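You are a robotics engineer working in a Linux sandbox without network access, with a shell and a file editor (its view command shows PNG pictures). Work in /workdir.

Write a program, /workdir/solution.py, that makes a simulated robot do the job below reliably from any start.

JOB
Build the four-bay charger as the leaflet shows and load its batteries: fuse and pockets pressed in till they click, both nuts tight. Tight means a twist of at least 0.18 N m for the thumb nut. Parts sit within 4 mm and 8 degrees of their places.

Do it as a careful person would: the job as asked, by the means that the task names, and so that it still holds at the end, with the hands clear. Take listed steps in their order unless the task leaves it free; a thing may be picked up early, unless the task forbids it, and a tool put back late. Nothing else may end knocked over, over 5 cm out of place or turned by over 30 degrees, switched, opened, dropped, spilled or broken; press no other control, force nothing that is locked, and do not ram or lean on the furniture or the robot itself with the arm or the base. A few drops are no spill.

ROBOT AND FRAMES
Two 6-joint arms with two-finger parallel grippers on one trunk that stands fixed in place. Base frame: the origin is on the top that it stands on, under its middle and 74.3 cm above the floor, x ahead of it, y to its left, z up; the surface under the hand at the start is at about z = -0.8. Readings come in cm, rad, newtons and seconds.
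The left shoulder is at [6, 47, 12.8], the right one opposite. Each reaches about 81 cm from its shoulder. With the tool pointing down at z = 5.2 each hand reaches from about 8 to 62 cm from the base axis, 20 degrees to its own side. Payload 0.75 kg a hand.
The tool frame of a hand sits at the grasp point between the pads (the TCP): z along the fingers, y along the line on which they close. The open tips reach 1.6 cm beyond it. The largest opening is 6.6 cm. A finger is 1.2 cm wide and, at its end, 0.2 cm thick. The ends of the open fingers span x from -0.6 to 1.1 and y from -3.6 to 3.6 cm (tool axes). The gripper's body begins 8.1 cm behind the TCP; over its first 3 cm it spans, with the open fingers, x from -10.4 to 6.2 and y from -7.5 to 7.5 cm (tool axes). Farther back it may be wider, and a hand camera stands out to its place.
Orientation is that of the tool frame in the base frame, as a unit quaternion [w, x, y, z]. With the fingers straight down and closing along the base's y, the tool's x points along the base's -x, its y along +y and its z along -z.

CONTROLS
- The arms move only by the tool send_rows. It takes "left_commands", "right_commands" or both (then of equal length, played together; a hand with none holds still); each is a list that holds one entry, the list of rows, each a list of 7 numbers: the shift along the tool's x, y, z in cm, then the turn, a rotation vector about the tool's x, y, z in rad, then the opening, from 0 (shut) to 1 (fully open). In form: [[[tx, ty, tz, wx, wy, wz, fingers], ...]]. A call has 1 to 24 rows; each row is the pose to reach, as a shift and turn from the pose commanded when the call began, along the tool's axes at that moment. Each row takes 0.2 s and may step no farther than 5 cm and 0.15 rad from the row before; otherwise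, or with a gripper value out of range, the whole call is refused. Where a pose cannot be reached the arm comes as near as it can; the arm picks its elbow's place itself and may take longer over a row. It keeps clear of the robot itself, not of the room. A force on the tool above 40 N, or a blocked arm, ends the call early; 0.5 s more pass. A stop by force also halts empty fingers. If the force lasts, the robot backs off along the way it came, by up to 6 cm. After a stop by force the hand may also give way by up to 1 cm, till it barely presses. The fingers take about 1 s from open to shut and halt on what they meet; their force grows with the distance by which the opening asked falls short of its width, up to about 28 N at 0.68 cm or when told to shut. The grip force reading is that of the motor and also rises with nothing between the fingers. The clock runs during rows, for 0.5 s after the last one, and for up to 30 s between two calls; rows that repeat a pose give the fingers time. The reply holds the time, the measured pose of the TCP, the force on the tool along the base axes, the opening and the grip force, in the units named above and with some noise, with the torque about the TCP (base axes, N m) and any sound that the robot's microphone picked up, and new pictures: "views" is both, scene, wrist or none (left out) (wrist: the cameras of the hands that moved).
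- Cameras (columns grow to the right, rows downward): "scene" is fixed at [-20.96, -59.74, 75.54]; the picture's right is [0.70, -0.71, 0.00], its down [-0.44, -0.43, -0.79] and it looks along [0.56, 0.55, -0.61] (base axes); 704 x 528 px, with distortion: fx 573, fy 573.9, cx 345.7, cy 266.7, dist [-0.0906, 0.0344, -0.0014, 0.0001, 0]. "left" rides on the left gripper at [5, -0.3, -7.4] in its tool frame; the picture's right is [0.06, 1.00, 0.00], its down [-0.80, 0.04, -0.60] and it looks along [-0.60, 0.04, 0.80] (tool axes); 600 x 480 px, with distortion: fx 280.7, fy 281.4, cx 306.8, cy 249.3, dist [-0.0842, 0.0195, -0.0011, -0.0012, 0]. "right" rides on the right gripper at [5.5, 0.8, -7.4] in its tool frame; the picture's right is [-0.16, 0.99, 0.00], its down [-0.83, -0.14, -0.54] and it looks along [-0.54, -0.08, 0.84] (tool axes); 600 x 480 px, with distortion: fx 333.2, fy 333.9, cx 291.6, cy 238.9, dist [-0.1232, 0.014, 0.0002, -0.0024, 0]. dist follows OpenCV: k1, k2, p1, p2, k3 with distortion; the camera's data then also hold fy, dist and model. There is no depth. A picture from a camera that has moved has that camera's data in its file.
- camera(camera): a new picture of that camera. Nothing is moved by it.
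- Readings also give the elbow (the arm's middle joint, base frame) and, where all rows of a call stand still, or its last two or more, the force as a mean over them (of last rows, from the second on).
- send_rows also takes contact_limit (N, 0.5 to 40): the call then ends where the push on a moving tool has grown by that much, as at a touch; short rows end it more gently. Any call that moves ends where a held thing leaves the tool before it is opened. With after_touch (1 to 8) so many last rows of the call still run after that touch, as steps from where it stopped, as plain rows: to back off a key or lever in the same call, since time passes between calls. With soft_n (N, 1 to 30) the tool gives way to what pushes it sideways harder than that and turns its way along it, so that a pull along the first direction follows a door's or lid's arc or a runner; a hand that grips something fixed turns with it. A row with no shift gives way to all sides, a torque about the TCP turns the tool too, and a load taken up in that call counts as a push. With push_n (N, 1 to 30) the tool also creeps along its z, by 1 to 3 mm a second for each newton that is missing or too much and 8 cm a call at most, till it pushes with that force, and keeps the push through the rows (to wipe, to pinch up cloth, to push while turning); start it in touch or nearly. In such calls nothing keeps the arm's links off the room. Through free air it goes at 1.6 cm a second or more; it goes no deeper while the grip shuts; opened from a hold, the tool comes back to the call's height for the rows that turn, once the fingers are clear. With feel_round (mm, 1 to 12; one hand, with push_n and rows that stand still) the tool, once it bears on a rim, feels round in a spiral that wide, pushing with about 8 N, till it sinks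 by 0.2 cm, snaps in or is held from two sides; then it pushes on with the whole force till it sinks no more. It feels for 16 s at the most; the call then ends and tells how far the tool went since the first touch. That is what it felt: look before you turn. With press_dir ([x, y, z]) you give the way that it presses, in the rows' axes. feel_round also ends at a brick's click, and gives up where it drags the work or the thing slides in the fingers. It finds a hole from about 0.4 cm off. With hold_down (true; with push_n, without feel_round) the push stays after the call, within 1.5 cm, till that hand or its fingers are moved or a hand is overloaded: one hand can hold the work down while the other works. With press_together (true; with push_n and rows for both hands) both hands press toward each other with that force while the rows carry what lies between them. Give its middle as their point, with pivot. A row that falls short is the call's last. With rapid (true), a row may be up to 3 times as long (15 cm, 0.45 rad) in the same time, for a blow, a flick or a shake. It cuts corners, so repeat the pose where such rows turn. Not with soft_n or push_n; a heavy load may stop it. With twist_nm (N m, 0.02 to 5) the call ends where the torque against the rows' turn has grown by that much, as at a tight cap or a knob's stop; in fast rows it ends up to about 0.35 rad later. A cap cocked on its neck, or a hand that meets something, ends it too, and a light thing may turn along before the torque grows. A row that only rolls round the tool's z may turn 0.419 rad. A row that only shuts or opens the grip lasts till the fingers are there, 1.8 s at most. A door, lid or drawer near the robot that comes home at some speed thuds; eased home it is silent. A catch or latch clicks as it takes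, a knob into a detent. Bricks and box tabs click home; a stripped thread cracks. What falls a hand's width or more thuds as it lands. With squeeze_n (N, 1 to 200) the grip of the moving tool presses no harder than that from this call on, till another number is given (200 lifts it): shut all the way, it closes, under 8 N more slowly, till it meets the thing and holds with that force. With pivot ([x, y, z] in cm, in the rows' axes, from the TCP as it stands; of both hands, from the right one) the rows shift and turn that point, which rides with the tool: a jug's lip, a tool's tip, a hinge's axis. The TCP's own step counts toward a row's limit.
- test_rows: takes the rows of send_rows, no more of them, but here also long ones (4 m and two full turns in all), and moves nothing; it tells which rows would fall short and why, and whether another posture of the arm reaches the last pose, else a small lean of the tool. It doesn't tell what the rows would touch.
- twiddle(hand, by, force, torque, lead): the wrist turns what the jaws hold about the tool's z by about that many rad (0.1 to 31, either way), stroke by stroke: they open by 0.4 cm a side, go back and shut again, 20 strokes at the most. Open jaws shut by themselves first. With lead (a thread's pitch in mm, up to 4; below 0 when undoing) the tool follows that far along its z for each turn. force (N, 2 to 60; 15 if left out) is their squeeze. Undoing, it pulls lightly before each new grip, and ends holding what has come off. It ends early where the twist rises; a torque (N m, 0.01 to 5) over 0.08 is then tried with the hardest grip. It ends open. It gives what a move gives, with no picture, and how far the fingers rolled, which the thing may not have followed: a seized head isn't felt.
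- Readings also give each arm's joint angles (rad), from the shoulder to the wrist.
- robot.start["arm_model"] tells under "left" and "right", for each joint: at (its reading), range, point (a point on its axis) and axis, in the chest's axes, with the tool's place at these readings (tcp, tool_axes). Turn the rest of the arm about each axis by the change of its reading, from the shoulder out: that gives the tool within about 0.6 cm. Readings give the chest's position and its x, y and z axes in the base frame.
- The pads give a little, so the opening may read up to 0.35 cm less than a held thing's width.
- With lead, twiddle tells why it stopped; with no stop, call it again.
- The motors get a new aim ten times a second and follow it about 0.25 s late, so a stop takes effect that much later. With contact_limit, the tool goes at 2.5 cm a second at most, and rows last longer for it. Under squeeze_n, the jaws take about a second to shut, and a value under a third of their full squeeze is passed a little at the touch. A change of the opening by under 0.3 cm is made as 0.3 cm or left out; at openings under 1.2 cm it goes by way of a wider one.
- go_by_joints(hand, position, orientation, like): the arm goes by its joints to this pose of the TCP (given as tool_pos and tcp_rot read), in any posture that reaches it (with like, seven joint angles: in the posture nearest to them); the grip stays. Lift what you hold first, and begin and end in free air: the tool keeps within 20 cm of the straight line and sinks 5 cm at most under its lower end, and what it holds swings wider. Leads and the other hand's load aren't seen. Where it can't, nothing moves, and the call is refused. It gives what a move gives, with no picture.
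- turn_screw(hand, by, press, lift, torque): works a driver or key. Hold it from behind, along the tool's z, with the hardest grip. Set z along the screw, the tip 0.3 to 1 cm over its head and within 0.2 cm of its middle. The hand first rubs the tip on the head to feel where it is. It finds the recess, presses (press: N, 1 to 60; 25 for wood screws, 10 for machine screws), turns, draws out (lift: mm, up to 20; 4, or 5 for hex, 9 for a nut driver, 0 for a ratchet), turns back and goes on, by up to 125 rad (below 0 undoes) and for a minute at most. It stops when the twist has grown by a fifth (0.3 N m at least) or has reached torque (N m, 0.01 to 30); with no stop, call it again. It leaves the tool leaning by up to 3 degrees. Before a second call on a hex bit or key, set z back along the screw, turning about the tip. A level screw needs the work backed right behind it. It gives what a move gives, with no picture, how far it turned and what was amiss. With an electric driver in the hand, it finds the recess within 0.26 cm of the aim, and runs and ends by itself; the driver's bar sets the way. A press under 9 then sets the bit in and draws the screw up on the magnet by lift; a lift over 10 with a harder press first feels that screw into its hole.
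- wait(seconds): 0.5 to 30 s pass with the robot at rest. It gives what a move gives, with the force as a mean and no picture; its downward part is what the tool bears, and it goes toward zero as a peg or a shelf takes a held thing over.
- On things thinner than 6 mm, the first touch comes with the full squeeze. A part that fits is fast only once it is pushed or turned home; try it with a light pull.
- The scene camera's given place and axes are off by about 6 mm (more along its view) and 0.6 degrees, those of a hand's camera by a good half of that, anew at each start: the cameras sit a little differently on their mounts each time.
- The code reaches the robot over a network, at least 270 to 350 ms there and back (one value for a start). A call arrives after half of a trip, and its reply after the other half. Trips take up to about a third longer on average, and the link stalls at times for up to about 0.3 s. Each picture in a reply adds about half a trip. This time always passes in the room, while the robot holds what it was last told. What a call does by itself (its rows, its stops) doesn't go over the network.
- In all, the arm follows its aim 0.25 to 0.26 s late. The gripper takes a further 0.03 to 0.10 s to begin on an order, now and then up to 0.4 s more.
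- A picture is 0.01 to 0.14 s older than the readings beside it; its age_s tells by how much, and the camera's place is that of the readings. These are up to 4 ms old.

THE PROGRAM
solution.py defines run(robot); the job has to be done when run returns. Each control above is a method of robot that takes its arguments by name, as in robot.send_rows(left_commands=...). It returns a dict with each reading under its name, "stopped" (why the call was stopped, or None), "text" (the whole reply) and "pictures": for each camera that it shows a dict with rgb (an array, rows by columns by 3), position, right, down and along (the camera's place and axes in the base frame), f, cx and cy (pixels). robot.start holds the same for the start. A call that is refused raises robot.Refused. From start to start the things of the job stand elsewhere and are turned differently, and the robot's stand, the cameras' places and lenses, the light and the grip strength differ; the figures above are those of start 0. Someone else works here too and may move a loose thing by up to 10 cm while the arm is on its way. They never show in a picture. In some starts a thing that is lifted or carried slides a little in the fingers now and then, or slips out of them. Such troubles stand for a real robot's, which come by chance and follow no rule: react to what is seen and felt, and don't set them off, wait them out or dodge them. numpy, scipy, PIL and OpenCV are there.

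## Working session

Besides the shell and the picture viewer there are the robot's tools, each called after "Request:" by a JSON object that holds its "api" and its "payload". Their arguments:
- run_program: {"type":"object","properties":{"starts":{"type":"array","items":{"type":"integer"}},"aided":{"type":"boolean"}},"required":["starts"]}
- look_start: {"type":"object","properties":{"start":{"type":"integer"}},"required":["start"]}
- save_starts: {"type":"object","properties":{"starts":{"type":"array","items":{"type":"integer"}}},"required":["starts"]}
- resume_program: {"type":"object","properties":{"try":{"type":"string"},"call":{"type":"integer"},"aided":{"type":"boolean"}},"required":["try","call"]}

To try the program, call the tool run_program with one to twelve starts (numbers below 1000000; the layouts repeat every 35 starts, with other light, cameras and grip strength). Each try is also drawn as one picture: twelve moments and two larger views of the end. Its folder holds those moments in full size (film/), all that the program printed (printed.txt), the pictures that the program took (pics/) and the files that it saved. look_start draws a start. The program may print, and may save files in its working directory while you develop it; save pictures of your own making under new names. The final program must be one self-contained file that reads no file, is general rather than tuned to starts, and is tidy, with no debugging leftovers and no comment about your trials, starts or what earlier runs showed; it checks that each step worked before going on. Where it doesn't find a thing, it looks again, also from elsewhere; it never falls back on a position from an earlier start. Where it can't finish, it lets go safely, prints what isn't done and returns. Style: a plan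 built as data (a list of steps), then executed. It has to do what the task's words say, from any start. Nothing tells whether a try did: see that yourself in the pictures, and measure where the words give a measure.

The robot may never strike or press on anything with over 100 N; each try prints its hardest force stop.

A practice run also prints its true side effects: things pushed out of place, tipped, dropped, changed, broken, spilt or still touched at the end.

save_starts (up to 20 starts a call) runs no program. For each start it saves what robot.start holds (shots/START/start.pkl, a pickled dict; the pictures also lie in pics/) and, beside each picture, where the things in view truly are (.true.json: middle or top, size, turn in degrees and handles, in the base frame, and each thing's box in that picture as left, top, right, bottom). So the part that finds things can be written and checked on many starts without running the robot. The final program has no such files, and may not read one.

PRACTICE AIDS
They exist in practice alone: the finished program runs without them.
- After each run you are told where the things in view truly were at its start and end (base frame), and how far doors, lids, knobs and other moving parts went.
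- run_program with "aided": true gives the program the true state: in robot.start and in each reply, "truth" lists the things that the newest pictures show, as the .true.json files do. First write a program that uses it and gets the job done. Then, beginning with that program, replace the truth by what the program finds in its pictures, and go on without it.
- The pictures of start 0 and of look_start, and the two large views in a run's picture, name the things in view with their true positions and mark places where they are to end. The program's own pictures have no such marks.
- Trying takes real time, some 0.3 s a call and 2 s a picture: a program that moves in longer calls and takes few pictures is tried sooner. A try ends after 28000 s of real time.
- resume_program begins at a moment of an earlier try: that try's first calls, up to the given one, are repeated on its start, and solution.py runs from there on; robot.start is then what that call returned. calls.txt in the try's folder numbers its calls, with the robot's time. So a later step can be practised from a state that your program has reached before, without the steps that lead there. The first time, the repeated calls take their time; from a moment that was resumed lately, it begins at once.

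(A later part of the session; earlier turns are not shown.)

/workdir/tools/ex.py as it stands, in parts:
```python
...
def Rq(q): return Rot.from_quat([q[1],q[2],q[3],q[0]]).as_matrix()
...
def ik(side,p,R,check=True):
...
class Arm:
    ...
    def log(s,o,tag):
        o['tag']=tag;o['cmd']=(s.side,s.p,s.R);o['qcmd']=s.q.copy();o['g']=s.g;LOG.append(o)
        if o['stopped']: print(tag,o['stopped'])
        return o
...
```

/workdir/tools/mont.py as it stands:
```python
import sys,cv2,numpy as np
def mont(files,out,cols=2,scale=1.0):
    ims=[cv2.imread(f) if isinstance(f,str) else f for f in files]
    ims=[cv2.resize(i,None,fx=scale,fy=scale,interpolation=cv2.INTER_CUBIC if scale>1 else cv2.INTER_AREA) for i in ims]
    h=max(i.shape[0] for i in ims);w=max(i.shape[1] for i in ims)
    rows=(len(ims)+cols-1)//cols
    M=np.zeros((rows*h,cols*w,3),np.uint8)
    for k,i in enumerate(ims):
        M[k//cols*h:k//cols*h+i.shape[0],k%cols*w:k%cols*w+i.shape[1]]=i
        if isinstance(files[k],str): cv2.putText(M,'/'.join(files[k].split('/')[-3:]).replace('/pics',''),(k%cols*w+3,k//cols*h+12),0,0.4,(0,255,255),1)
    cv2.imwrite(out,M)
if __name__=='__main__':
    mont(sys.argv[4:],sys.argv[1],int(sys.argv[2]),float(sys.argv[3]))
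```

```bash
cd /workdir; ls -la --time-style=full-iso runs/005_start*/log.pkl runs/005_start*/solution.py | awk '{print $7,$9}'; cat runs/005_start*/printed.txt; python3 - <<'E'
import sys;sys.path.insert(0,'tools')
from ex import *
from mont import *
np.set_printoptions(linewidth=200,suppress=True,precision=1)
L=pickle.load(open('runs/005_start2/log.pkl','rb'))
qm=lambda o:ik(o['cmd'][0],np.array(o[o['cmd'][0]+'_tool_pos']),Rq(o[o['cmd'][0]+'_tcp_rot']),False)
base=None
for o in L[1:]:
    s=o['cmd'][0]
    if s!='left':continue
    if o['tag']=='base': base=o['qcmd']; print(base*1000)
    if o['tag'][:4] in('cal','abs'): print(o['tag'],(qm(o)-o['qcmd'])*1000,(np.array(o[s+'_joint angles'])[[0,1,3,4,5,6]]*[-1,1,1,-1,1,-1]-qm(o))*1000)
    elif o['tag'][:4]=='back': print(o['tag'],(qm(o)-o['qcmd'])*1000,o[s+'_ft_force'])
for j in range(6):
    print(j,[(round((o['qcmd'][j]-base[j])*1000),float(round((qm(o)[j]-base[j])*1000,1))) for o in L[1:] if o['tag']=='step%d'%j])
P=[o for o in L[1:] if o['tag']=='cal']
P.sort(key=lambda o:o['pictures'][o['cmd'][0]]['along'][2])
mont([o['pictures'][o['cmd'][0]]['rgb'][:,:,::-1].copy() for o in P[:6]],'tmp/a.png',3,1)
E
```

```text
13:52:18.596161572 runs/005_start10/log.pkl
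13:49:03.056059332 runs/005_start10/solution.py
13:52:17.288161517 runs/005_start2/log.pkl
13:49:04.532151907 runs/005_start2/solution.py
13:52:17.356161520 runs/005_start4/log.pkl
13:49:04.339626110 runs/005_start4/solution.py
13:52:12.324161308 runs/005_start5/log.pkl
13:49:04.142142128 runs/005_start5/solution.py
abs [-3.  19.9 -2.9 -1.7  5.3 -3. ] [-0.4  0.8  1.1 -0.3  0.2  1.7]
cal [ 1.9  3.   3.   0.4  1.6 -4.7] [-2.   0.5  1.5  5.3 -2.1 -4.5]
cal [ 3.4  3.5 20.1 -2.2 -4.   3.2] [-0.3  0.3 -1.4 -0.1  2.6  0.6]
cal [-1.8 33.8 -3.4  1.8  8.5  5.4] [-0.4  0.5  0.8  0.6 -1.6  0.3]
cal [-2.6  3.   6.3  6.2 -0.5 -4.7] [ 0.3  1.2 -0.6 -2.   0.8  2.1]
cal [  3.6  29.8  -0.3 -10.1   3.4   0.7] [-1.1  0.8  0.8  3.1 -1.  -3.7]
cal [-1.9  4.  20.3  4.1 -6.9  5. ] [ 0.7 -0.7  4.3  1.3 -1.1 -0. ]
cal [ 0.3 30.  -0.2 -7.7 -2.8  3. ] [-0.2 -0.9  1.8  1.6 -0.4 -0.6]
cal [-0.8  4.4 21.7  6.1 -5.6  3.5] [ 0.9  0.7 -2.2 -1.9  1.7  1.1]
cal [ 1.2  5.1 20.  -1.5 -4.7 -3.4] [ 0.   1.7 -1.3  2.5  0.8 -0.8]
cal [ 0.8 22.6  6.4 -5.6 -0.5 -1.7] [-0.7 -1.5  2.8  3.  -1.4 -1. ]
cal [ 3.1 35.3  1.6 -1.5  2.2  6.8] [ 0.6 -1.7  2.4  0.3 -2.5  0.7]
cal [ 3.3 -0.9 28.1  2.9 -5.7 -6. ] [ 0.   1.8 -1.4  0.1  1.3  1.4]
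cal [ 1.4  9.9 10.7 12.5 -0.8  1.7] [ 0.4  0.6 -0.1 -0.6  2.1  0.1]
cal [ 3.7 36.5 -0.4 -2.   3.1  7. ] [-0.1 -1.2  0.1 -0.6 -1.2  1.9]
cal [-3.4  5.  19.5  6.5 -6.3 -4. ] [ 1.1 -0.7  1.  -0.4  0.7  1.2]
cal [ 3.3 27.4  0.2  1.1  4.4  5. ] [-0.  -0.4  2.3  0.9 -2.6  1.2]
cal [ 2.2  6.2 18.9  1.8 -5.2 -4.1] [-0.2 -2.1  3.8  1.7 -3.3  2.1]
cal [ 4.1 31.5  3.5 -4.9 -0.2  7.1] [-1.4 -0.5  1.6  1.5 -2.3  0.9]
[-1125.2   747.3   605.4    10.3  1727.9  -163.9]
back0 [-4.1 16.8 -0.2  1.6  5.5 -0.1] [-7.1, 11.3, -4.3]
back0 [ 2.7 19.3 15.3  3.5 -8.4 -0.3] [3.1, -4.5, 1.2]
back1 [ 1.7 38.7  8.1  1.8 -1.8  1.1] [4.8, -10.4, 2.4]
back1 [ 1.6  8.1 15.   1.5 -0.9 -1.7] [-2.3, 5.3, -0.9]
back2 [ 1.4  7.5 35.6  1.9 -8.  -1.9] [-3.8, 7.0, -1.4]
back2 [  1.5   9.1  16.2   0.3 -11.4  -2. ] [2.5, -6.6, 1.6]
back3 [ 1.4  7.3 23.4  8.8 -8.  -0.7] [-4.1, 9.9, -4.4]
back3 [ 0.8 10.8 16.  -6.7 -0.6  0.6] [-5.3, 9.7, -4.2]
back4 [ 1.   8.1 14.6 -0.2 -1.8  0.1] [-0.2, -0.1, 1.0]
back4 [ 0.4 14.1  4.3  0.3  5.5 -0.3] [-5.5, 10.7, -3.5]
back5 [  1.7  13.5  21.9   0.1 -11.7   5.3] [0.9, -2.4, 0.1]
back5 [ 0.6 15.6 14.9 -0.5 -2.3 -4.8] [-4.8, 8.8, -3.7]
0 [(4, 0.6), (8, 6.0), (12, 8.8), (16, 12.3), (12, 13.0), (8, 11.5), (4, 6.7), (0, 2.8), (-4, -3.1), (-8, -5.5), (-12, -9.6), (-20, -19.7), (0, -2.8)]
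1 [(4, 15.9), (8, 15.4), (12, 14.1), (16, 20.5), (12, 26.9), (8, 25.7), (4, 26.8), (0, 27.5), (-4, 26.2), (-8, 24.0), (-12, 26.2), (-20, 19.3), (0, 19.4)]
2 [(4, 19.9), (8, 21.6), (12, 22.5), (16, 27.3), (12, 28.1), (8, 9.4), (4, 5.5), (0, 8.0), (-4, 1.7), (-8, 2.3), (-12, 6.5), (-20, -7.1), (0, 4.9)]
3 [(4, 1.5), (8, 1.5), (12, 8.8), (16, 10.4), (12, 9.2), (8, 9.2), (4, 6.4), (0, 5.1), (-4, 1.1), (-8, -1.8), (-12, -5.8), (-20, -18.8), (0, 0.3)]
4 [(4, 1.5), (8, 1.2), (12, 11.7), (16, 10.8), (12, 10.8), (8, 6.5), (4, 0.8), (0, 4.3), (-4, 8.8), (-8, 2.1), (-12, -11.7), (-20, -13.3), (0, -4.7)]
5 [(4, -2.7), (8, 6.4), (12, 6.4), (16, 15.4), (12, 15.4), (8, 11.0), (4, 11.0), (0, 4.4), (-4, -1.9), (-8, -1.9), (-12, -6.3), (-20, -14.2), (0, -2.4)]
```

View /workdir/tmp/a.png

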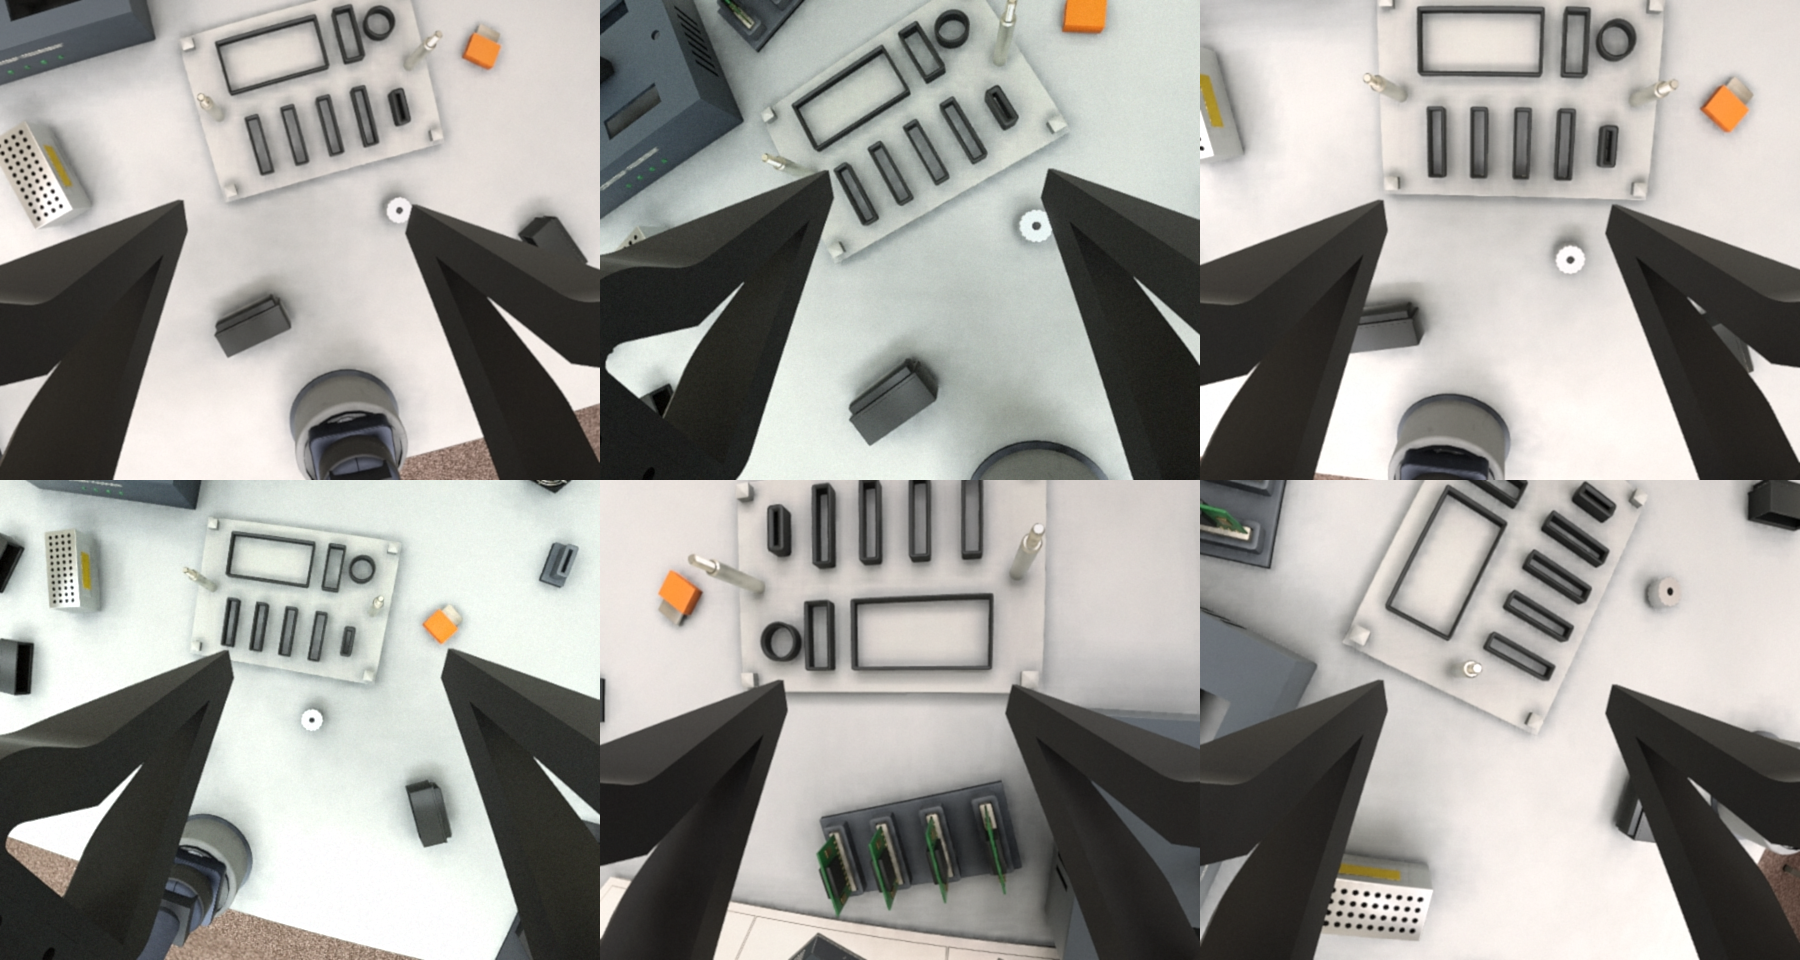

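```bash
cd /workdir; python3 - <<'E'
import sys;sys.path.insert(0,'tools')
from ex import *
np.set_printoptions(linewidth=200,suppress=True,precision=1,formatter={'float':lambda v:'%5.1f'%v})
L=pickle.load(open('runs/005_start4/log.pkl','rb'))
qm=lambda o:ik(o['cmd'][0],np.array(o[o['cmd'][0]+'_tool_pos']),Rq(o[o['cmd'][0]+'_tcp_rot']),False)
s='left'
b=[o for o in L[1:] if o['tag']=='base'][0];print(b['qcmd']*1000)
for o in [o for o in L[1:] if o['tag'] in('step1','step2','step5')]:
    qj=np.array(o[s+'_joint angles'])[[0,1,3,4,5,6]]*[-1,1,1,-1,1,-1]
    print(o['tag'],'%3d'%round((o['qcmd']-b['qcmd']).sum()*1000),(qj-b['qcmd'])*1000,(o['cmd'][1]-b['cmd'][1])*10,(np.array(o[s+'_tool_pos'])-b['cmd'][1])*10)
print([ (o['right_tool_pos'],o['right_tcp_rot']) for o in L[60:66]])
X=[]
for o in L[1:]:
    if o.get('pictures') and 'left' in o['pictures']:
        c=o['pictures']['left'];R=Rq(o['left_tcp_rot'])
        X.append(np.r_[R.T@(c['position']-o['left_tool_pos'])*10,Rot.from_matrix(R.T@np.array([c['right'],c['down'],c['along']]).T).as_rotvec()*1000])
print(np.mean(X,0),np.std(X,0)*10)
E
```

```text
[-1133.5 411.7 1191.5  12.9 1485.8 -240.0]
step1   4 [ -0.5   9.3  12.5  -0.9  -5.8   1.0] [  0.1  -0.1  -1.9] [ -1.1   0.9  -8.4]
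step1   8 [ -0.5  10.3  12.5   1.1  -1.8   1.0] [  0.1  -0.3  -3.9] [ -1.1   1.3  -9.1]
step1  12 [ -0.5  14.3  12.5   1.1  -1.8   1.0] [  0.2  -0.4  -5.8] [ -0.9   1.4 -10.4]
step1  16 [ -0.5  21.3  12.5   1.1  -3.8   1.0] [  0.3  -0.6  -7.8] [ -0.5   1.2 -13.8]
step1  12 [ -0.5  21.3  12.5   3.1  -0.8   1.0] [  0.2  -0.4  -5.8] [ -0.7   1.5 -14.2]
step1   8 [ -0.5  21.3  12.5   3.1  -0.8   1.0] [  0.1  -0.3  -3.9] [ -0.7   1.7 -14.2]
step1   4 [ -0.5  21.3  12.5  -0.9   1.2   1.0] [  0.1  -0.1  -1.9] [ -1.3   1.4 -13.8]
step1   0 [ -0.5  21.3  11.5  -0.9   5.2   1.0] [  0.0   0.0   0.0] [ -1.7   1.8 -13.5]
step1  -4 [ -0.5  21.3  11.5   1.1  -0.8   1.0] [ -0.1   0.2   1.9] [ -0.7   1.0 -13.3]
step1  -8 [ -0.5  21.3  11.5   1.1  -1.8   1.0] [ -0.1   0.3   3.9] [ -0.7   0.9 -13.3]
step1 -12 [ -0.5  21.3  11.5   1.1  -0.8   1.0] [ -0.2   0.5   5.8] [ -0.8   1.1 -13.3]
step1 -20 [ -0.5  12.3  11.5   1.1  -0.8   1.0] [ -0.4   0.8   9.7] [ -1.0   1.5  -8.9]
step1   0 [ -0.5  12.3  11.5   1.1  -1.8   1.0] [  0.0   0.0   0.0] [ -1.0   1.2  -8.7]
step2   4 [ -0.5  12.3  14.5   1.1  -3.8   1.0] [ -0.4   0.8  -1.2] [ -1.0   1.7 -10.1]
step2   8 [ -0.5  12.3  21.5   1.1  -7.8   1.0] [ -0.7   1.5  -2.5] [ -1.2   2.0 -11.7]
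step2  12 [ -0.5  12.3  21.5  -0.9  -3.8   1.0] [ -1.1   2.3  -3.7] [ -2.2   2.9 -12.1]
step2  16 [ -0.5  12.3  24.5  -0.9  -3.8   1.0] [ -1.4   3.1  -4.9] [ -2.5   3.5 -13.1]
step2  12 [ -0.5  12.3  24.5  -0.9  -3.8   1.0] [ -1.1   2.3  -3.7] [ -2.5   3.5 -13.2]
step2   8 [ -0.5  12.3  24.5  -0.9  -1.8   1.0] [ -0.7   1.5  -2.5] [ -2.6   3.7 -13.2]
step2   4 [ -0.5  12.3  23.5  -0.9  -1.8   1.0] [ -0.4   0.8  -1.2] [ -2.4   3.3 -12.6]
step2   0 [ -0.5  12.3  12.5  -0.9   3.2   1.0] [  0.0   0.0   0.0] [ -1.7   2.0  -9.0]
step2  -4 [ -0.5  12.3  11.5  -0.9   3.2   1.0] [  0.4  -0.8   1.2] [ -1.7   1.9  -8.8]
step2  -8 [ -0.5  12.3   2.5  -0.9   5.2   1.0] [  0.7  -1.5   2.5] [ -1.0   0.8  -6.4]
step2 -12 [ -0.5  12.3   2.5  -0.9   5.2   1.0] [  1.1  -2.3   3.7] [ -0.9   0.6  -6.2]
step2 -20 [ -0.5  12.3  -4.5   1.1   3.2   1.0] [  1.7  -3.7   6.2] [  0.3  -0.7  -3.8]
step2   0 [ -0.5  12.3   5.5  -0.9  -0.8   1.0] [  0.0   0.0   0.0] [ -0.6   0.3  -7.2]
step5   4 [ -0.5  12.3  11.5   1.1  -3.8   1.0] [  0.0   0.0   0.0] [ -0.5   0.8  -8.7]
step5   8 [ -0.5  12.3  11.5   1.1  -3.8   8.0] [  0.0   0.0   0.0] [ -0.5   0.8  -8.7]
step5  12 [ -0.5  12.3  11.5   1.1  -3.8   8.0] [  0.0   0.0   0.0] [ -0.5   0.8  -8.7]
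step5  16 [ -0.5  12.3  11.5   1.1  -3.8  15.0] [  0.0   0.0   0.0] [ -0.5   0.8  -8.7]
step5  12 [ -0.5  12.3  11.5   1.1  -3.8  15.0] [  0.0   0.0   0.0] [ -0.5   0.8  -8.7]
step5   8 [ -0.5  12.3  11.5   1.1  -3.8  10.0] [  0.0   0.0   0.0] [ -0.5   0.8  -8.7]
step5   4 [ -0.5  12.3  11.5   1.1  -3.8  10.0] [  0.0   0.0   0.0] [ -0.5   0.8  -8.7]
step5   0 [ -0.5  12.3  11.5   1.1  -3.8   6.0] [  0.0   0.0   0.0] [ -0.5   0.8  -8.7]
step5  -4 [ -0.5  12.3  11.5   1.1  -3.8   1.0] [  0.0   0.0   0.0] [ -0.5   0.8  -8.7]
step5  -8 [ -0.5  12.3  11.5   1.1  -3.8  -3.0] [  0.0   0.0   0.0] [ -0.5   0.8  -8.7]
step5 -12 [ -0.5  12.3  11.5   1.1  -3.8  -6.0] [  0.0   0.0   0.0] [ -0.5   0.8  -8.7]
step5 -20 [ -0.5  12.3  11.5   1.1  -3.8 -11.0] [  0.0   0.0   0.0] [ -0.5   0.8  -8.7]
step5   0 [ -0.5  12.3  11.5   1.1  -3.8  -4.0] [  0.0   0.0   0.0] [ -0.5   0.8  -8.7]
[([33.14, -39.95, 24.46], [-0.009, -0.002, 1.0, -0.004]), ([33.14, -39.95, 24.46], [-0.009, -0.002, 1.0, -0.004]), ([33.14, -39.95, 24.46], [-0.009, -0.002, 1.0, -0.004]), ([33.14, -39.95, 24.46], [-0.009, -0.002, 1.0, -0.004]), ([33.14, -39.95, 24.46], [-0.009, -0.002, 1.0, -0.004]), ([33.14, -39.95, 24.46], [-0.009, -0.002, 1.0, -0.004])]
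[ 53.7  -9.6 -73.3 -407.6 -510.5 1418.7] [  1.6   1.7   1.5  11.5  12.0   9.0]
```

```bash
cd /workdir; mkdir -p src; cat > src/a_geometry.py <<'E'
"""Builds the four-bay charger and loads its batteries.

The hand cameras find the parts by fitting solid models to their pictures.  One
Kalman filter holds the parts' poses and the errors of both arms.  Each step of
PLAN fetches a part, passes it from hand to hand where it has to be turned over
or is out of reach, sets it into its seat and checks that it sits there.
"""
import itertools
import math
from dataclasses import dataclass, field

import cv2
import numpy as np
from scipy import ndimage
from scipy.spatial import ConvexHull
from scipy.spatial.transform import Rotation

# --------------------------------------------------------------------------
# Poses (4 x 4 matrices; lengths in cm, angles in rad)
# --------------------------------------------------------------------------

DEG = math.pi / 180
X, Y, Z = np.eye(3)


def rot(vector):
    return cv2.Rodrigues(np.asarray(vector, float))[0]


def rotvec(matrix):
    axis = np.array([matrix[2, 1] - matrix[1, 2], matrix[0, 2] - matrix[2, 0],
                     matrix[1, 0] - matrix[0, 1]]) / 2
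    sine = math.sqrt(axis @ axis)
    cosine = (matrix[0, 0] + matrix[1, 1] + matrix[2, 2] - 1) / 2
    if sine > 1e-4:
        return axis * (math.atan2(sine, cosine) / sine)
    return axis if cosine > 0 else Rotation.from_matrix(matrix[:3, :3]).as_rotvec()


def pose(place=(0, 0, 0), turn=None):
    matrix = np.eye(4)
    matrix[:3, 3] = place
    if turn is not None:
        matrix[:3, :3] = turn
    return matrix


def turned(vector):
    return pose(turn=rot(vector))


def inverse(matrix):
    back = matrix[:3, :3].T
    return pose(-back @ matrix[:3, 3], back)


def nudge(twist):
    """The pose made of a shift and a rotation vector."""
    return pose(twist[:3], rot(twist[3:6]))


def between(first, second):
    """The shift and rotation vector that lead from one pose to another, in the first one's axes."""
    step = inverse(first) @ second
    return np.concatenate([step[:3, 3], rotvec(step)])


def shifted(matrix, shift):
    return pose(shift) @ matrix


def carry(matrix, points):
    return np.asarray(points) @ matrix[:3, :3].T + matrix[:3, 3]


def norm(vector):
    return np.sqrt(np.sum(np.square(vector), axis=-1))


def unit(vector):
    return vector / np.maximum(norm(vector), 1e-12)[..., None]


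def angle(first, second):
    return math.acos(np.clip(unit(first) @ unit(second), -1, 1))


# --------------------------------------------------------------------------
# Solid models
# --------------------------------------------------------------------------

class Solid:
    """A convex piece of one colour."""

    def __init__(self, corners, colour, outlined=True):
        self.corners = np.asarray(corners, float)
        self.colour = colour
        self.outlined = outlined

    def moved(self, matrix):
        return Solid(carry(matrix, self.corners), self.colour, self.outlined)

    def faces_and_edges(self):
        hull = ConvexHull(self.corners)
        same = np.abs(hull.equations[:, None] - hull.equations[None]).max(2) < 1e-6
        firsts, face = np.unique(same.argmax(1), return_inverse=True)
        edges = [(*np.delete(hull.simplices[i], k), face[i], face[j])
                 for i, around in enumerate(hull.neighbors)
                 for k, j in enumerate(around) if face[i] < face[j]]
        return hull.equations[firsts], np.array(edges)


class Model:
    """A set of solids, made ready for casting rays, outlining and measuring distances."""

    def __init__(self, solids):
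        self.solids = solids
        shapes = [solid.faces_and_edges() for solid in solids]
        self.planes = [planes for planes, _ in shapes]
        self.corners = np.concatenate([solid.corners for solid in solids])
        self.colours = np.array([solid.colour for solid in solids], float)
        self.low, self.high = self.corners.min(0), self.corners.max(0)
        self.middle = (self.low + self.high) / 2
        self.radius = norm(self.corners - self.middle).max()
        self.lows = np.array([solid.corners.min(0) for solid in solids])
        self.highs = np.array([solid.corners.max(0) for solid in solids])
        self.middles, self.radii = (self.lows + self.highs) / 2, norm(self.highs - self.lows) / 2
        ends, sides, first = [np.zeros((0, 2), int)], [np.zeros((0, 2, 4))], 0
        for solid, (planes, edges) in zip(solids, shapes):
            if solid.outlined:
                ends.append(edges[:, :2] + first)
                sides.append(planes[edges[:, 2:]])
            first += len(solid.corners)
        self.edge_ends, self.edge_sides = np.concatenate(ends), np.concatenate(sides)
        self.sharp = (self.edge_sides[:, 0, :3] * self.edge_sides[:, 1, :3]).sum(1) < 0.6
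        counts = np.array([len(planes) for planes in self.planes])
        self.batches = []
        for members in (np.flatnonzero(counts <= 8), np.flatnonzero(counts > 8)):
            if len(members):
                padded = [np.resize(self.planes[i], (counts[members].max(), 4)) for i in members]
                self.batches.append((members, np.array(padded)))

    def cast(self, eye, rays):
        """For unit rays from one point: which hit, how far off, on what colour and normal."""
        hits = []
        for members, planes in self.batches:
            toward = self.middles[members] - eye
            along = rays @ toward.T
            ray, solid = np.nonzero(along ** 2 > norm(toward) ** 2 - self.radii[members] ** 2)
            slope = np.einsum("nfk,nk->nf", planes[solid, :, :3], rays[ray]) + 1e-12
            crossing = -(planes[..., :3] @ eye + planes[..., 3])[solid] / slope
            entering = np.where(slope < 0, crossing, -np.inf)
            face, enters = entering.argmax(1), entering.max(1)
            hit = (enters < np.where(slope > 0, crossing, np.inf).min(1)) & (enters > 0)
            index = members[solid[hit]]
            hits.append((ray[hit], enters[hit] - 1e-6 * index, self.colours[index],
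                         planes[solid[hit], face[hit], :3]))
        ray, far, colour, normal = (np.concatenate(column) for column in zip(*hits))
        order = np.lexsort((far, ray))
        nearest = order[np.diff(ray[order], prepend=-1) > 0]
        return ray[nearest], far[nearest], colour[nearest], normal[nearest]


def block(xs, ys, zs, colour, outlined=True):
    return Solid(list(itertools.product(xs, ys, zs)), colour, outlined)


def box(x, y, length, width, zs, colour, outlined=True):
    return block((x - length / 2, x + length / 2), (y - width / 2, y + width / 2), zs, colour, outlined)


def cone(x, y, rings, colour, outlined=True, sides=20):
    """A round solid through rings given as (diameter, height)."""
    turns = np.arange(sides) * 2 * math.pi / sides
    return Solid([(x + d / 2 * math.cos(a), y + d / 2 * math.sin(a), z) for d, z in rings for a in turns],
                 colour, outlined)


def rod(x, y, diameter, zs, colour, outlined=True):
    return cone(x, y, [(diameter, z) for z in zs], colour, outlined)


def frame(x, y, length, width, wall, zs, colour):
    """Four walls round an opening of the given length and width."""
    return [piece for side in (-1, 1) for piece in (
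        box(x + side * (length + wall) / 2, y, wall, width + 2 * wall, zs, colour),
        box(x, y + side * (width + wall) / 2, length + 2 * wall, wall, zs, colour))]


def ring(x, y, bore, diameter, zs, colour, sides=16):
    step = 2 * math.pi / sides
    return [Solid([(x + d / 2 * math.cos(a), y + d / 2 * math.sin(a), z)
                   for d in (bore, diameter) for a in (k * step, (k + 1) * step) for z in zs], colour)
            for k in range(sides)]


E
cat > src/c_vision.py <<'E'
# --------------------------------------------------------------------------
# Fitting a model to a picture
# --------------------------------------------------------------------------

@dataclass
class Body:
    """A model at a pose and a size."""
    model: Model
    pose: np.ndarray
    size: float = 1.0

    def seen_from(self, viewpoint):
        return Body(self.model, inverse(viewpoint) @ self.pose, self.size)

    def changed(self, step):
        return Body(self.model, self.pose @ nudge(step), self.size + step[6])

    def points(self, local):
        return carry(self.pose, np.asarray(local) * self.size)

    @property
    def middle(self):
        return self.points(self.model.middle)

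    @property
    def radius(self):
        return self.model.radius * self.size


class Picture:
    """One camera picture with its lens."""

    def __init__(self, data):
        self.raw = np.ascontiguousarray(data["rgb"], np.uint8)
        self.focal = np.array([data["f"], data.get("fy", data["f"])], float)
        self.centre = np.array([data["cx"], data["cy"]], float) - PIXEL_OFFSET
        self.lens = np.array(data.get("dist", np.zeros(5)), float)
        self.extent = np.array(self.raw.shape[1::-1])
        left, _, right = np.linalg.svd(np.array([data["right"], data["down"], data["along"]], float).T)
        self.read_pose = pose(data["position"], left @ right)
        self.layers = {}

    def project(self, points):
        depth = np.maximum(points[..., 2], 1e-3)
        x, y = points[..., 0] / depth, points[..., 1] / depth
        k1, k2, p1, p2, k3 = self.lens
        r2 = np.minimum(x * x + y * y, 3.0)
        radial = 1 + r2 * (k1 + r2 * (k2 + r2 * k3)) + 2 * (p1 * np.clip(y, -2, 2) + p2 * np.clip(x, -2, 2))
        return np.stack([x * radial + p2 * r2, y * radial + p1 * r2], -1) * self.focal + self.centre

    def slopes(self, points):
        """How the points' pixels move with the points: n x 2 x 3."""
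        moved = self.project(points[:, None] + 1e-3 * np.eye(3)) - self.project(points)[:, None]
        return moved.transpose(0, 2, 1) * 1e3

    def rays(self, pixels):
        pixels = np.asarray(pixels, float)
        rays = np.concatenate([(pixels - self.centre) / self.focal, np.ones_like(pixels[..., :1])], -1)
        for _ in range(12):
            rays[..., :2] += (pixels - self.project(rays)) / self.focal
        return unit(rays)

    def holds(self, pixels, margin=3):
        return ((pixels >= margin) & (pixels <= self.extent - 1 - margin)).all(-1)

    def smooth(self, blur):
        if blur not in self.layers:
            self.layers[blur] = cv2.GaussianBlur(self.raw.astype(np.float32), (0, 0), blur)
        return self.layers[blur]

    def colours(self, pixels, blur=0.7):
        flat = np.asarray(pixels, np.float32).reshape(-1, 2)
        grid = np.resize(flat, (len(flat) // 256 + 1, 256, 2))
        found = cv2.remap(self.smooth(blur), grid, None, cv2.INTER_LINEAR, borderMode=cv2.BORDER_REPLICATE)
        return found.reshape(-1, 3)[:len(flat)].reshape(*np.shape(pixels)[:-1], 3)


PIXEL_OFFSET = 0.0


def cast(bodies, rays):
    """Distance, colour, normal and body number of what unit rays from the origin meet first."""
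    far, owner = np.full(len(rays), 1e3), np.full(len(rays), -1)
    colour, normal = np.tile(np.array(TABLE, float), (len(rays), 1)), np.zeros((len(rays), 3))
    for number, body in enumerate(bodies):
        middle, axes = body.middle, body.pose[:3, :3]
        beyond = middle @ middle - body.radius ** 2
        near = np.flatnonzero(rays @ middle > math.sqrt(beyond)) if beyond > 0 else np.arange(len(rays))
        if len(near):
            ray, hit_far, hit_colour, hit_normal = body.model.cast(
                -body.pose[:3, 3] @ axes / body.size, rays[near] @ axes)
            first = hit_far * body.size < far[near[ray]]
            ray = near[ray[first]]
            far[ray], colour[ray] = hit_far[first] * body.size, hit_colour[first]
            normal[ray], owner[ray] = hit_normal[first] @ axes.T, number
    return far, colour, normal, owner


def contrast(first, second):
    """The step from one colour to another, much the same in any light."""
    return (second - first) / ((first + second).mean(-1, keepdims=True) / 2 + 25) / math.sqrt(3)


class Outline:
    """Points on those edges of a body that a picture should show."""

    def __init__(self, picture, body, others, most=500):
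        model, axes = body.model, body.pose[:3, :3]
        eye = -body.pose[:3, 3] @ axes / body.size
        facing = model.edge_sides[..., :3] @ eye + model.edge_sides[..., 3] > 0
        edges = np.flatnonzero(np.where(model.sharp, facing.any(1), facing.sum(1) == 1))
        ends = body.points(model.corners[model.edge_ends[edges]])
        lengths = norm(unit(ends[:, 0]) - unit(ends[:, 1])) * picture.focal[0]
        marks = np.arange(0.5, lengths.sum(), max(1.5, lengths.sum() / (12 * most)))
        which = np.searchsorted(np.cumsum(lengths), marks)
        share = (np.cumsum(lengths)[which] - marks) / lengths[which]
        course = ends[which, 1] - ends[which, 0]
        self.edge, self.share, self.course = edges[which], share, unit(course)
        self.point = ends[which, 0] + share[:, None] * course
        self.pixel = picture.project(self.point)
        shown = np.flatnonzero(picture.holds(self.pixel) & (self.point[:, 2] > 1))
        self.keep(shown[::len(shown) // (2 * most) + 1])
        self.slope = picture.slopes(self.point)
        along = unit(np.einsum("nij,nj->ni", self.slope, self.course))
        self.across = along[:, ::-1] * (1, -1)
        self.judge(body, others)
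        local = (self.point - body.pose[:3, 3]) @ axes
        shift = self.slope @ axes
        self.motion = np.concatenate([shift, np.cross(local[:, None], shift),
                                      shift @ local[:, :, None] / body.size], 2)
        self.pull = np.einsum("ni,nij->nj", self.across, self.motion)

    def __len__(self):
        return len(self.point)

    def keep(self, chosen):
        for name, values in vars(self).items():
            setattr(self, name, values[chosen])

    def judge(self, body, others):
        """Drops hidden points and seams, and notes the colour step to expect at the rest."""
        aside = np.zeros_like(self.point)
        aside[:, :2] = np.linalg.solve(self.slope[:, :, :2], self.across[:, :, None])[..., 0]
        probes = self.point + np.array([-2.5, -0.1, 0.1, 2.5])[:, None, None] * aside
        far, colour, normal, owner = (found.reshape(4, len(self), *found.shape[1:])
                                      for found in cast([body, *others], unit(probes).reshape(-1, 3)))
        distance = norm(self.point)
        step = contrast(colour[1], colour[2])
        self.clear = norm(step) > 0.45
        self.step = np.where(self.clear[:, None], unit(step), unit(np.ones(3)))
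        self.usual = np.where(self.clear, 0.25 * np.minimum(norm(step), 1), 0.08)
        shown = (far[1:3].min(0) > distance - 0.12) & (owner[1:3] == 0).any(0)
        shown &= ~((owner > 0) & (far < distance - 1.0)).any(0)
        folded = ((normal[1] * normal[2]).sum(1) < 0.7) | (np.abs(far[1] - far[2]) > 0.3)
        beside = np.stack([contrast(colour[0], colour[1]), contrast(colour[2], colour[3])])
        rival = np.where(self.clear, (beside * self.step).sum(2), norm(beside)).max(0) > 0.4
        self.keep(shown & ~rival & (self.clear | folded | (norm(step) > 0.2)))

    def strength(self, steps):
        """How much colour steps (points x any x 3) look like the expected edges, from 0 to 1."""
        size = np.einsum("nmk,nk->nm", steps, self.step.astype(steps.dtype))
        size = np.where(self.clear[:, None], np.maximum(size, 0), size) ** 2
        return size / (size + self.usual[:, None] ** 2)

    @property
    def worth(self):
        return np.where(self.clear, 1.0, 0.4)

    def peaks(self, picture, reach):
        """Offsets and strengths of the picture's edges along each point's normal."""
        offsets = np.arange(-reach - 1.5, reach + 1.6, 0.5)
        line = picture.colours(self.pixel[:, None] + offsets[:, None] * self.across[:, None])
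        rise = np.abs(np.einsum("nmk,nk->nm", line[:, 4:] - line[:, :-4], self.step))
        before, here, after = rise[:, :-2], rise[:, 1:-1], rise[:, 2:]
        top = (here > before) & (here >= after)
        fine = 0.25 * (after - before) / np.maximum(2 * here - before - after, 1e-6)
        strength = self.strength(contrast(line[:, :-6], line[:, 6:]))
        return offsets[3:-3] + np.where(top, fine, 0), np.where(top, strength, 0)


@dataclass
class Fit:
    """A fitted body, what the picture tells of its pose and size, and how well it matches."""
    body: Body
    information: np.ndarray
    gradient: np.ndarray
    match: float
    points: int
    strain: float


def square_root(covariance):
    values, vectors = np.linalg.eigh(covariance)
    return vectors * np.sqrt(np.maximum(values, 1e-12))


def search(picture, outline, root, start):
    """Looks over the whole uncertainty for the change that lays the outline on the picture's edges."""
    outline.keep(slice(None, None, len(outline) // 160 + 1))
    motion = outline.motion @ root
    values, vectors = np.linalg.eigh((outline.pull @ root).T @ (outline.pull @ root) / len(outline))
    spread = np.sqrt(np.maximum(values, 1e-9))
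    blur = min(2.0 ** round(math.log2(max(spread[-1] / 3, 1))), 4.0)
    random = np.random.default_rng(0)
    count = int(np.clip(25 * np.prod(np.maximum(1.6 * spread / blur, 1)), 100, 2500))
    tries = start + (random.normal(size=(count, 7)) * np.where(spread > 0.4 * blur, 1.3, 0)) @ vectors.T
    tries[0] = start
    for blur in [b for b in (4.0, 2.0, 1.0) if b <= blur for _ in range(2)]:
        pixels = (outline.pixel[:, None] + (motion @ tries.T).transpose(0, 2, 1)
                  - (motion @ start)[:, None]).astype(np.float32)
        aside = (1.2 * blur * outline.across[:, None]).astype(np.float32)
        steps = contrast(picture.colours(pixels - aside, blur), picture.colours(pixels + aside, blur))
        score = outline.worth @ outline.strength(steps / 2) / outline.worth.sum() - 0.004 * norm(tries) ** 2
        best = tries[np.argsort(-score)[:10]]
        scatter = np.where(spread > 0.2 * blur, np.minimum(0.6 * blur / spread, 0.6), 0)
        tries = np.concatenate([best, np.repeat(best, 20, 0) + (random.normal(size=(200, 7)) * scatter) @ vectors.T])
    return best[0]


def fit(picture, guess, covariance, others=(), most=500):
    """Fits a body (in the camera's frame) to the picture, given the uncertainty of its pose and size."""
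    root, change = square_root(covariance), np.zeros(7)
    outline = Outline(picture, guess, others, most)
    if len(outline) >= 8 and np.mean(norm(outline.pull @ root)) > 1.2:
        change = search(picture, outline, root, change)
        outline = None
    for widths in ((2.5, 2.5, 1.8, 1.8, 1.2), (1.5, 1.2, 1.0, 1.0), (1.0, 0.8, 0.8)):
        start, body = change, guess.changed(root @ change)
        outline = outline or Outline(picture, body, others, most)
        if len(outline) < 8:
            return Fit(guess, np.zeros((7, 7)), np.zeros(7), 0.0, 0, 0.0)
        offsets, strengths = outline.peaks(picture, 2 * widths[0] + 1)
        pull, rows = outline.pull @ root, np.arange(len(outline))
        trust = outline.worth / (0.35 + 0.1 * np.bincount(outline.edge)[outline.edge])
        for width in widths:
            support = strengths * np.exp(-0.5 * ((offsets - (pull @ (change - start))[:, None]) / width) ** 2)
            best = support.argmax(1)
            offset, weight = offsets[rows, best], support[rows, best] * trust / width ** 2
            change = start + np.linalg.solve((pull.T * weight) @ pull + np.eye(7), pull.T @ (weight * offset) - start)
        last, outline = outline, None
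    miss = offset - pull @ (change - start)
    match = last.worth @ (strengths[rows, best] * np.exp(-0.5 * (miss / 1.2) ** 2)) / last.worth.sum()
    return Fit(guess.changed(root @ change), (last.pull.T * weight) @ last.pull, last.pull.T @ (weight * miss),
               float(match), len(last), float(norm(change)))


E
cat > src/b_models.py <<'E'
TABLE, METAL, BLACK, SLATE = (165, 165, 165), (170, 170, 162), (38, 38, 38), (75, 84, 92)
E
cat > tools/dev.py <<'E'
import glob,os,sys,pickle,time,json
sys.path.insert(0,'/workdir/tools')
for _f in sorted(glob.glob('/workdir/src/*.py')):
    exec(compile(open(_f).read(),_f,'exec'),globals())
from mont import mont
np.set_printoptions(linewidth=200,suppress=True,precision=2)
def overlay(pic,bodies,others=(),zoom=2,crop=True,size=None):
    O=[Outline(pic,b,[x for x in bodies if x is not b]+list(others),1500) for b in bodies]
    P=np.concatenate([o.pixel for o in O]+[np.zeros((0,2))])
    lo,hi=np.zeros(2,int),pic.extent
    if crop and len(P):
        lo=np.maximum(P.min(0)-18,0).astype(int);hi=np.minimum(P.max(0)+18,pic.extent).astype(int)
    if size: zoom=min(size/(hi-lo).max(),8)
    im=pic.raw[lo[1]:hi[1],lo[0]:hi[0],::-1]
    im=(255*(im/255.)**0.7).astype(np.uint8)
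    im=cv2.resize(im,None,fx=zoom,fy=zoom,interpolation=cv2.INTER_CUBIC)
    for o in O:
        for p,c in zip(o.pixel,o.clear):
            q=((p-lo+.5)*zoom-.5)
            cv2.circle(im,(int(q[0]*16),int(q[1]*16)),10 if zoom>2.5 else 2,(0,0,255) if c else (0,255,0),-1,cv2.LINE_AA,4)
    return im
def bundle(builder,P,free,views,rounds=4,cov=None,prior=0.15,verbose=True):
    """views: list of dict(pic,body,others[,guess,cov]); refines shape parameters P"""
    P0=dict(P)
    for r in range(rounds):
        M=Model(builder(P))
        D=[]
        for k in free:
            Q=dict(P);Q[k]+=1e-3
            D.append((np.concatenate([s.corners for s in builder(Q)])-M.corners)*1e3)
        D=np.array(D)
        H=np.eye(len(free))/prior**2;g=np.array([P0[k]-P[k] for k in free])/prior**2;ms=[]
        w=[2.5,1.8,1.2,1.0,.8,.8,.8,.8][r]
        for v in views:
            b=v.get('guess',v['body']);b=Body(M,b.pose,b.size);C=v.get('cov',cov)
            f=fit(v['pic'],b,C,v.get('others',()));v['body']=f.body;v['match']=f.match;ms.append(f.match)
            o=Outline(v['pic'],f.body,v.get('others',()),1200)
            if len(o)<8: continue
            off,st=o.peaks(v['pic'],5);sup=st*np.exp(-.5*(off/w)**2);bi=sup.argmax(1);rows=np.arange(len(o))
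            W=sup[rows,bi]*o.worth/(0.35+0.1*np.bincount(o.edge)[o.edge]);res=off[rows,bi]
            e=M.edge_ends[o.edge]
            dP=D[:,e[:,0]]*(1-o.share[:,None])+D[:,e[:,1]]*o.share[:,None]
            Jp=np.einsum('knj,nj->nk',dP,o.pull[:,:3])*f.body.size
            J=o.pull;Ci=np.linalg.inv(C+1e-10*np.eye(7));A=np.linalg.inv((J.T*W)@J+Ci);B=(Jp.T*W)@J
            d=np.r_[between(f.body.pose,b.pose),b.size-f.body.size]
            H+=(Jp.T*W)@Jp-B@A@B.T;g+=Jp.T@(W*res)-B@A@(J.T@(W*res)+Ci@d)
        d=np.linalg.solve(H,g)
        for k,x in zip(free,d):P[k]+=x
        if verbose:print('round',r,'match %.3f'%np.mean(ms),'step %.3f'%np.abs(d).max())
    sd=np.sqrt(np.diag(np.linalg.inv(H)))
    print(', '.join('%s=%.3f(%d)'%(k,P[k],round(s*1000)) for k,s in zip(free,sd)))
    return P
E
cat > tools/m_chassis.py <<'E'
from dev import *
P=dict(L=21,W=15,h=.6,cx=-6.1,pitch=3.15,cy=-3.3,cl=.95,cw=4.75,ct=.25,ch=1.6,fx=6.6,fy=-3.4,fl=.5,fw=2.2,ft=.35,fh=1.8,
 px=-2.7,py=4.1,pl=8.6,pw=4.2,pt=.28,ph=1.4,nx=4.05,ny=4.1,nl=1.35,nw=4.2,nt=.28,nh=1.6,rx=6.9,ry=4.1,rb=2.2,rd=2.75,rh=1.6,
 sx=8.9,sd=1.0,sh=5.4,td=.6,th=7.4,kx=9.6,ky=6.6,kw=1.,kh=1.3)
def build(P):
    g=type('o',(),P)
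    S=[box(0,0,g.L,g.W,(0,g.h),METAL)]
    for k in range(4): S+=frame(g.cx+k*g.pitch,g.cy,g.cl,g.cw,g.ct,(g.h,g.ch),BLACK)
    S+=frame(g.fx,g.fy,g.fl,g.fw,g.ft,(g.h,g.fh),BLACK)
    S+=frame(g.px,g.py,g.pl,g.pw,g.pt,(g.h,g.ph),BLACK)
    S+=frame(g.nx,g.ny,g.nl,g.nw,g.nt,(g.h,g.nh),BLACK)
    S+=ring(g.rx,g.ry,g.rb,g.rd,(g.h,g.rh),BLACK)
    for s in(-1,1):
        S+=[rod(s*g.sx,0,g.sd,(g.h,g.sh),METAL),rod(s*g.sx,0,g.td,(g.sh,g.th),METAL)]
        for t in(-1,1): S+=[box(s*g.kx,t*g.ky,g.kw,g.kw,(g.h,g.kh),METAL)]
    return S
def Rq(q): return Rotation.from_quat([q[1],q[2],q[3],q[0]]).as_matrix()
FING=Model([Solid([(x,s*y,z) for x,y,z in [(-.8,3,2),(.9,3,2),(-.8,3.9,2),(.9,3.9,2),(-3.3,3,-6),(3,3,-6),(-3,6,-6),(3,6,-6)]],BLACK,False) for s in(-1,1)])
if __name__=='__main__':
    M=Model(build(P));V=[]
    for st in (2,4,5,10):
        L=pickle.load(open(f'runs/005_start{st}/log.pkl','rb'))
        T=[t for t in L[0]['truth'] if t['name']=='charger chassis'][0]
        s=(T['size'][0]+T['size'][1])/36;W=pose([*T['centre'][:2],T['foot_top_z'][0]],rot(Z*T['yaw']*DEG))
        for o in L[1:]:
            side=o['cmd'][0]
            if side not in o.get('pictures',{}):continue
            pic=Picture(o['pictures'][side]);tool=pose(o[side+'_tool_pos'],Rq(o[side+'_tcp_rot']))
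            b=Body(M,W,s).seen_from(pic.read_pose);oth=[Body(FING,tool).seen_from(pic.read_pose)]
            J=np.array([between(W,tool@nudge(e*1e-4)@inverse(tool)@W)*1e4 for e in np.eye(6)]).T
            C=np.zeros((7,7));C[:6,:6]=J@np.diag([.6]*3+[2.5*DEG]*3)**2@J.T
            t=time.time();f=fit(pic,b,C,oth);f=fit(pic,f.body,C*.2,oth)
            e=between(tool,W@inverse(f.body.pose)@inverse(pic.read_pose)@tool)
            if st==2 and o['tag']=='cal':print(st,side,o['tag'],'%.2f %.2f'%(time.time()-t,f.match),e[:3],e[3:]/DEG)
            pic.layers={}
            V.append(dict(pic=pic,body=f.body,others=oth,st=st,side=side,tag=o['tag'],tool=tool,W=W,match=f.match,qcmd=o['qcmd']))
    pickle.dump(V,open('tmp/chv.pkl','wb'))
    print(np.sort([v['match'] for v in V])[::8])
    mont([overlay(v['pic'],[v['body']],v['others'],size=640) for v in V[:6]],'tmp/a.png',3)
E
python3 tools/m_chassis.py
```

```text
2 left cal 0.11 0.58 [ 0.16  0.16 -0.76] [ 2.93 -1.23  0.81]
2 left cal 0.10 0.49 [ 0.27 -0.02 -0.05] [-2.24 -0.32  0.08]
2 left cal 0.08 0.41 [ 0.68 -0.31 -0.36] [-0.17 -4.82  0.56]
2 left cal 0.10 0.50 [ 0.08 -0.36 -0.6 ] [-2.93 -0.95  0.16]
2 left cal 0.09 0.46 [-1.33 -0.43  0.14] [ 1.27  1.52 -0.39]
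2 left cal 0.09 0.52 [ 0.45  0.36 -0.68] [ 3.53 -1.64  0.54]
2 left cal 0.09 0.52 [-0.32 -0.41 -0.02] [1.72 0.02 0.48]
2 left cal 0.09 0.58 [-0.42 -1.21 -1.01] [-3.47  1.9  -0.05]
2 left cal 0.10 0.55 [-0.67 -0.3  -0.74] [-1.22  3.54 -0.13]
2 left cal 0.10 0.46 [ 0.17 -0.55  0.05] [ 1.18 -0.5   0.65]
2 left cal 0.10 0.51 [0.58 0.82 0.03] [-0.21 -1.03  0.11]
2 left cal 0.10 0.49 [ 0.06  0.2  -0.18] [-1.56  0.32  0.49]
2 left cal 0.09 0.53 [-0.31 -0.41 -0.65] [-3.18  0.92 -0.19]
2 left cal 0.08 0.50 [ 1.05 -0.62 -0.66] [-1.54 -4.89 -0.17]
2 left cal 0.10 0.56 [-0.19  0.78 -1.04] [3.52 1.4  0.34]
2 left cal 0.09 0.54 [ 0.92 -0.04 -0.86] [ 1.21 -4.58  0.56]
2 left cal 0.10 0.52 [ 0.62  0.21 -0.63] [ 2.83 -2.57  0.66]
2 left cal 0.10 0.46 [-0.1   0.71 -0.04] [-0.76 -0.88 -0.01]
2 right cal 0.09 0.49 [ 0.23 -0.76 -0.23] [ 1.32  4.45 -3.43]
2 right cal 0.08 0.48 [0.1  0.07 0.3 ] [ 0.76 -2.11 -2.47]
2 right cal 0.10 0.53 [ 0.14  0.45 -0.05] [-2.14  1.31 -2.58]
2 right cal 0.09 0.59 [ 0.06  1.12 -0.19] [ 5.83  1.04 -4.62]
2 right cal 0.09 0.51 [0.92 0.22 0.64] [-0.26 -3.29 -4.9 ]
2 right cal 0.09 0.52 [0.37 0.95 0.  ] [ 7.12 -0.16 -3.15]
2 right cal 0.08 0.55 [ 0.53 -0.87 -0.05] [-2.45  3.69 -4.54]
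2 right cal 0.09 0.54 [ 0.8   0.67 -0.02] [-0.01  2.04 -1.51]
2 right cal 0.09 0.48 [0.57 0.07 0.51] [ 0.92 -2.99 -4.84]
2 right cal 0.09 0.49 [0.86 0.16 0.36] [-3.28  1.34 -3.36]
2 right cal 0.09 0.45 [ 0.95 -0.28  0.26] [-2.67  2.63 -3.42]
2 right cal 0.10 0.48 [0.47 0.05 0.51] [ 0.91 -2.51 -4.61]
2 right cal 0.09 0.53 [ 0.24 -0.15 -0.42] [-0.29  5.44 -1.97]
2 right cal 0.09 0.51 [0.74 0.02 0.45] [ 1.52 -3.34 -2.32]
2 right cal 0.10 0.48 [ 1.19 -0.23  0.3 ] [-0.91  1.72 -2.1 ]
2 right cal 0.09 0.48 [ 0.81 -0.26  0.4 ] [-2.16 -0.01 -5.6 ]
2 right cal 0.08 0.60 [ 0.74 -0.9  -0.18] [-4.25  1.76 -5.05]
2 right cal 0.09 0.55 [ 0.8  -0.68  0.18] [-2.81  0.44 -6.02]
[0.41 0.43 0.44 0.44 0.45 0.46 0.46 0.46 0.47 0.47 0.48 0.48 0.48 0.49 0.49 0.5  0.5  0.5  0.51 0.51 0.51 0.51 0.52 0.52 0.53 0.53 0.54 0.55 0.55 0.57 0.6 ]
```

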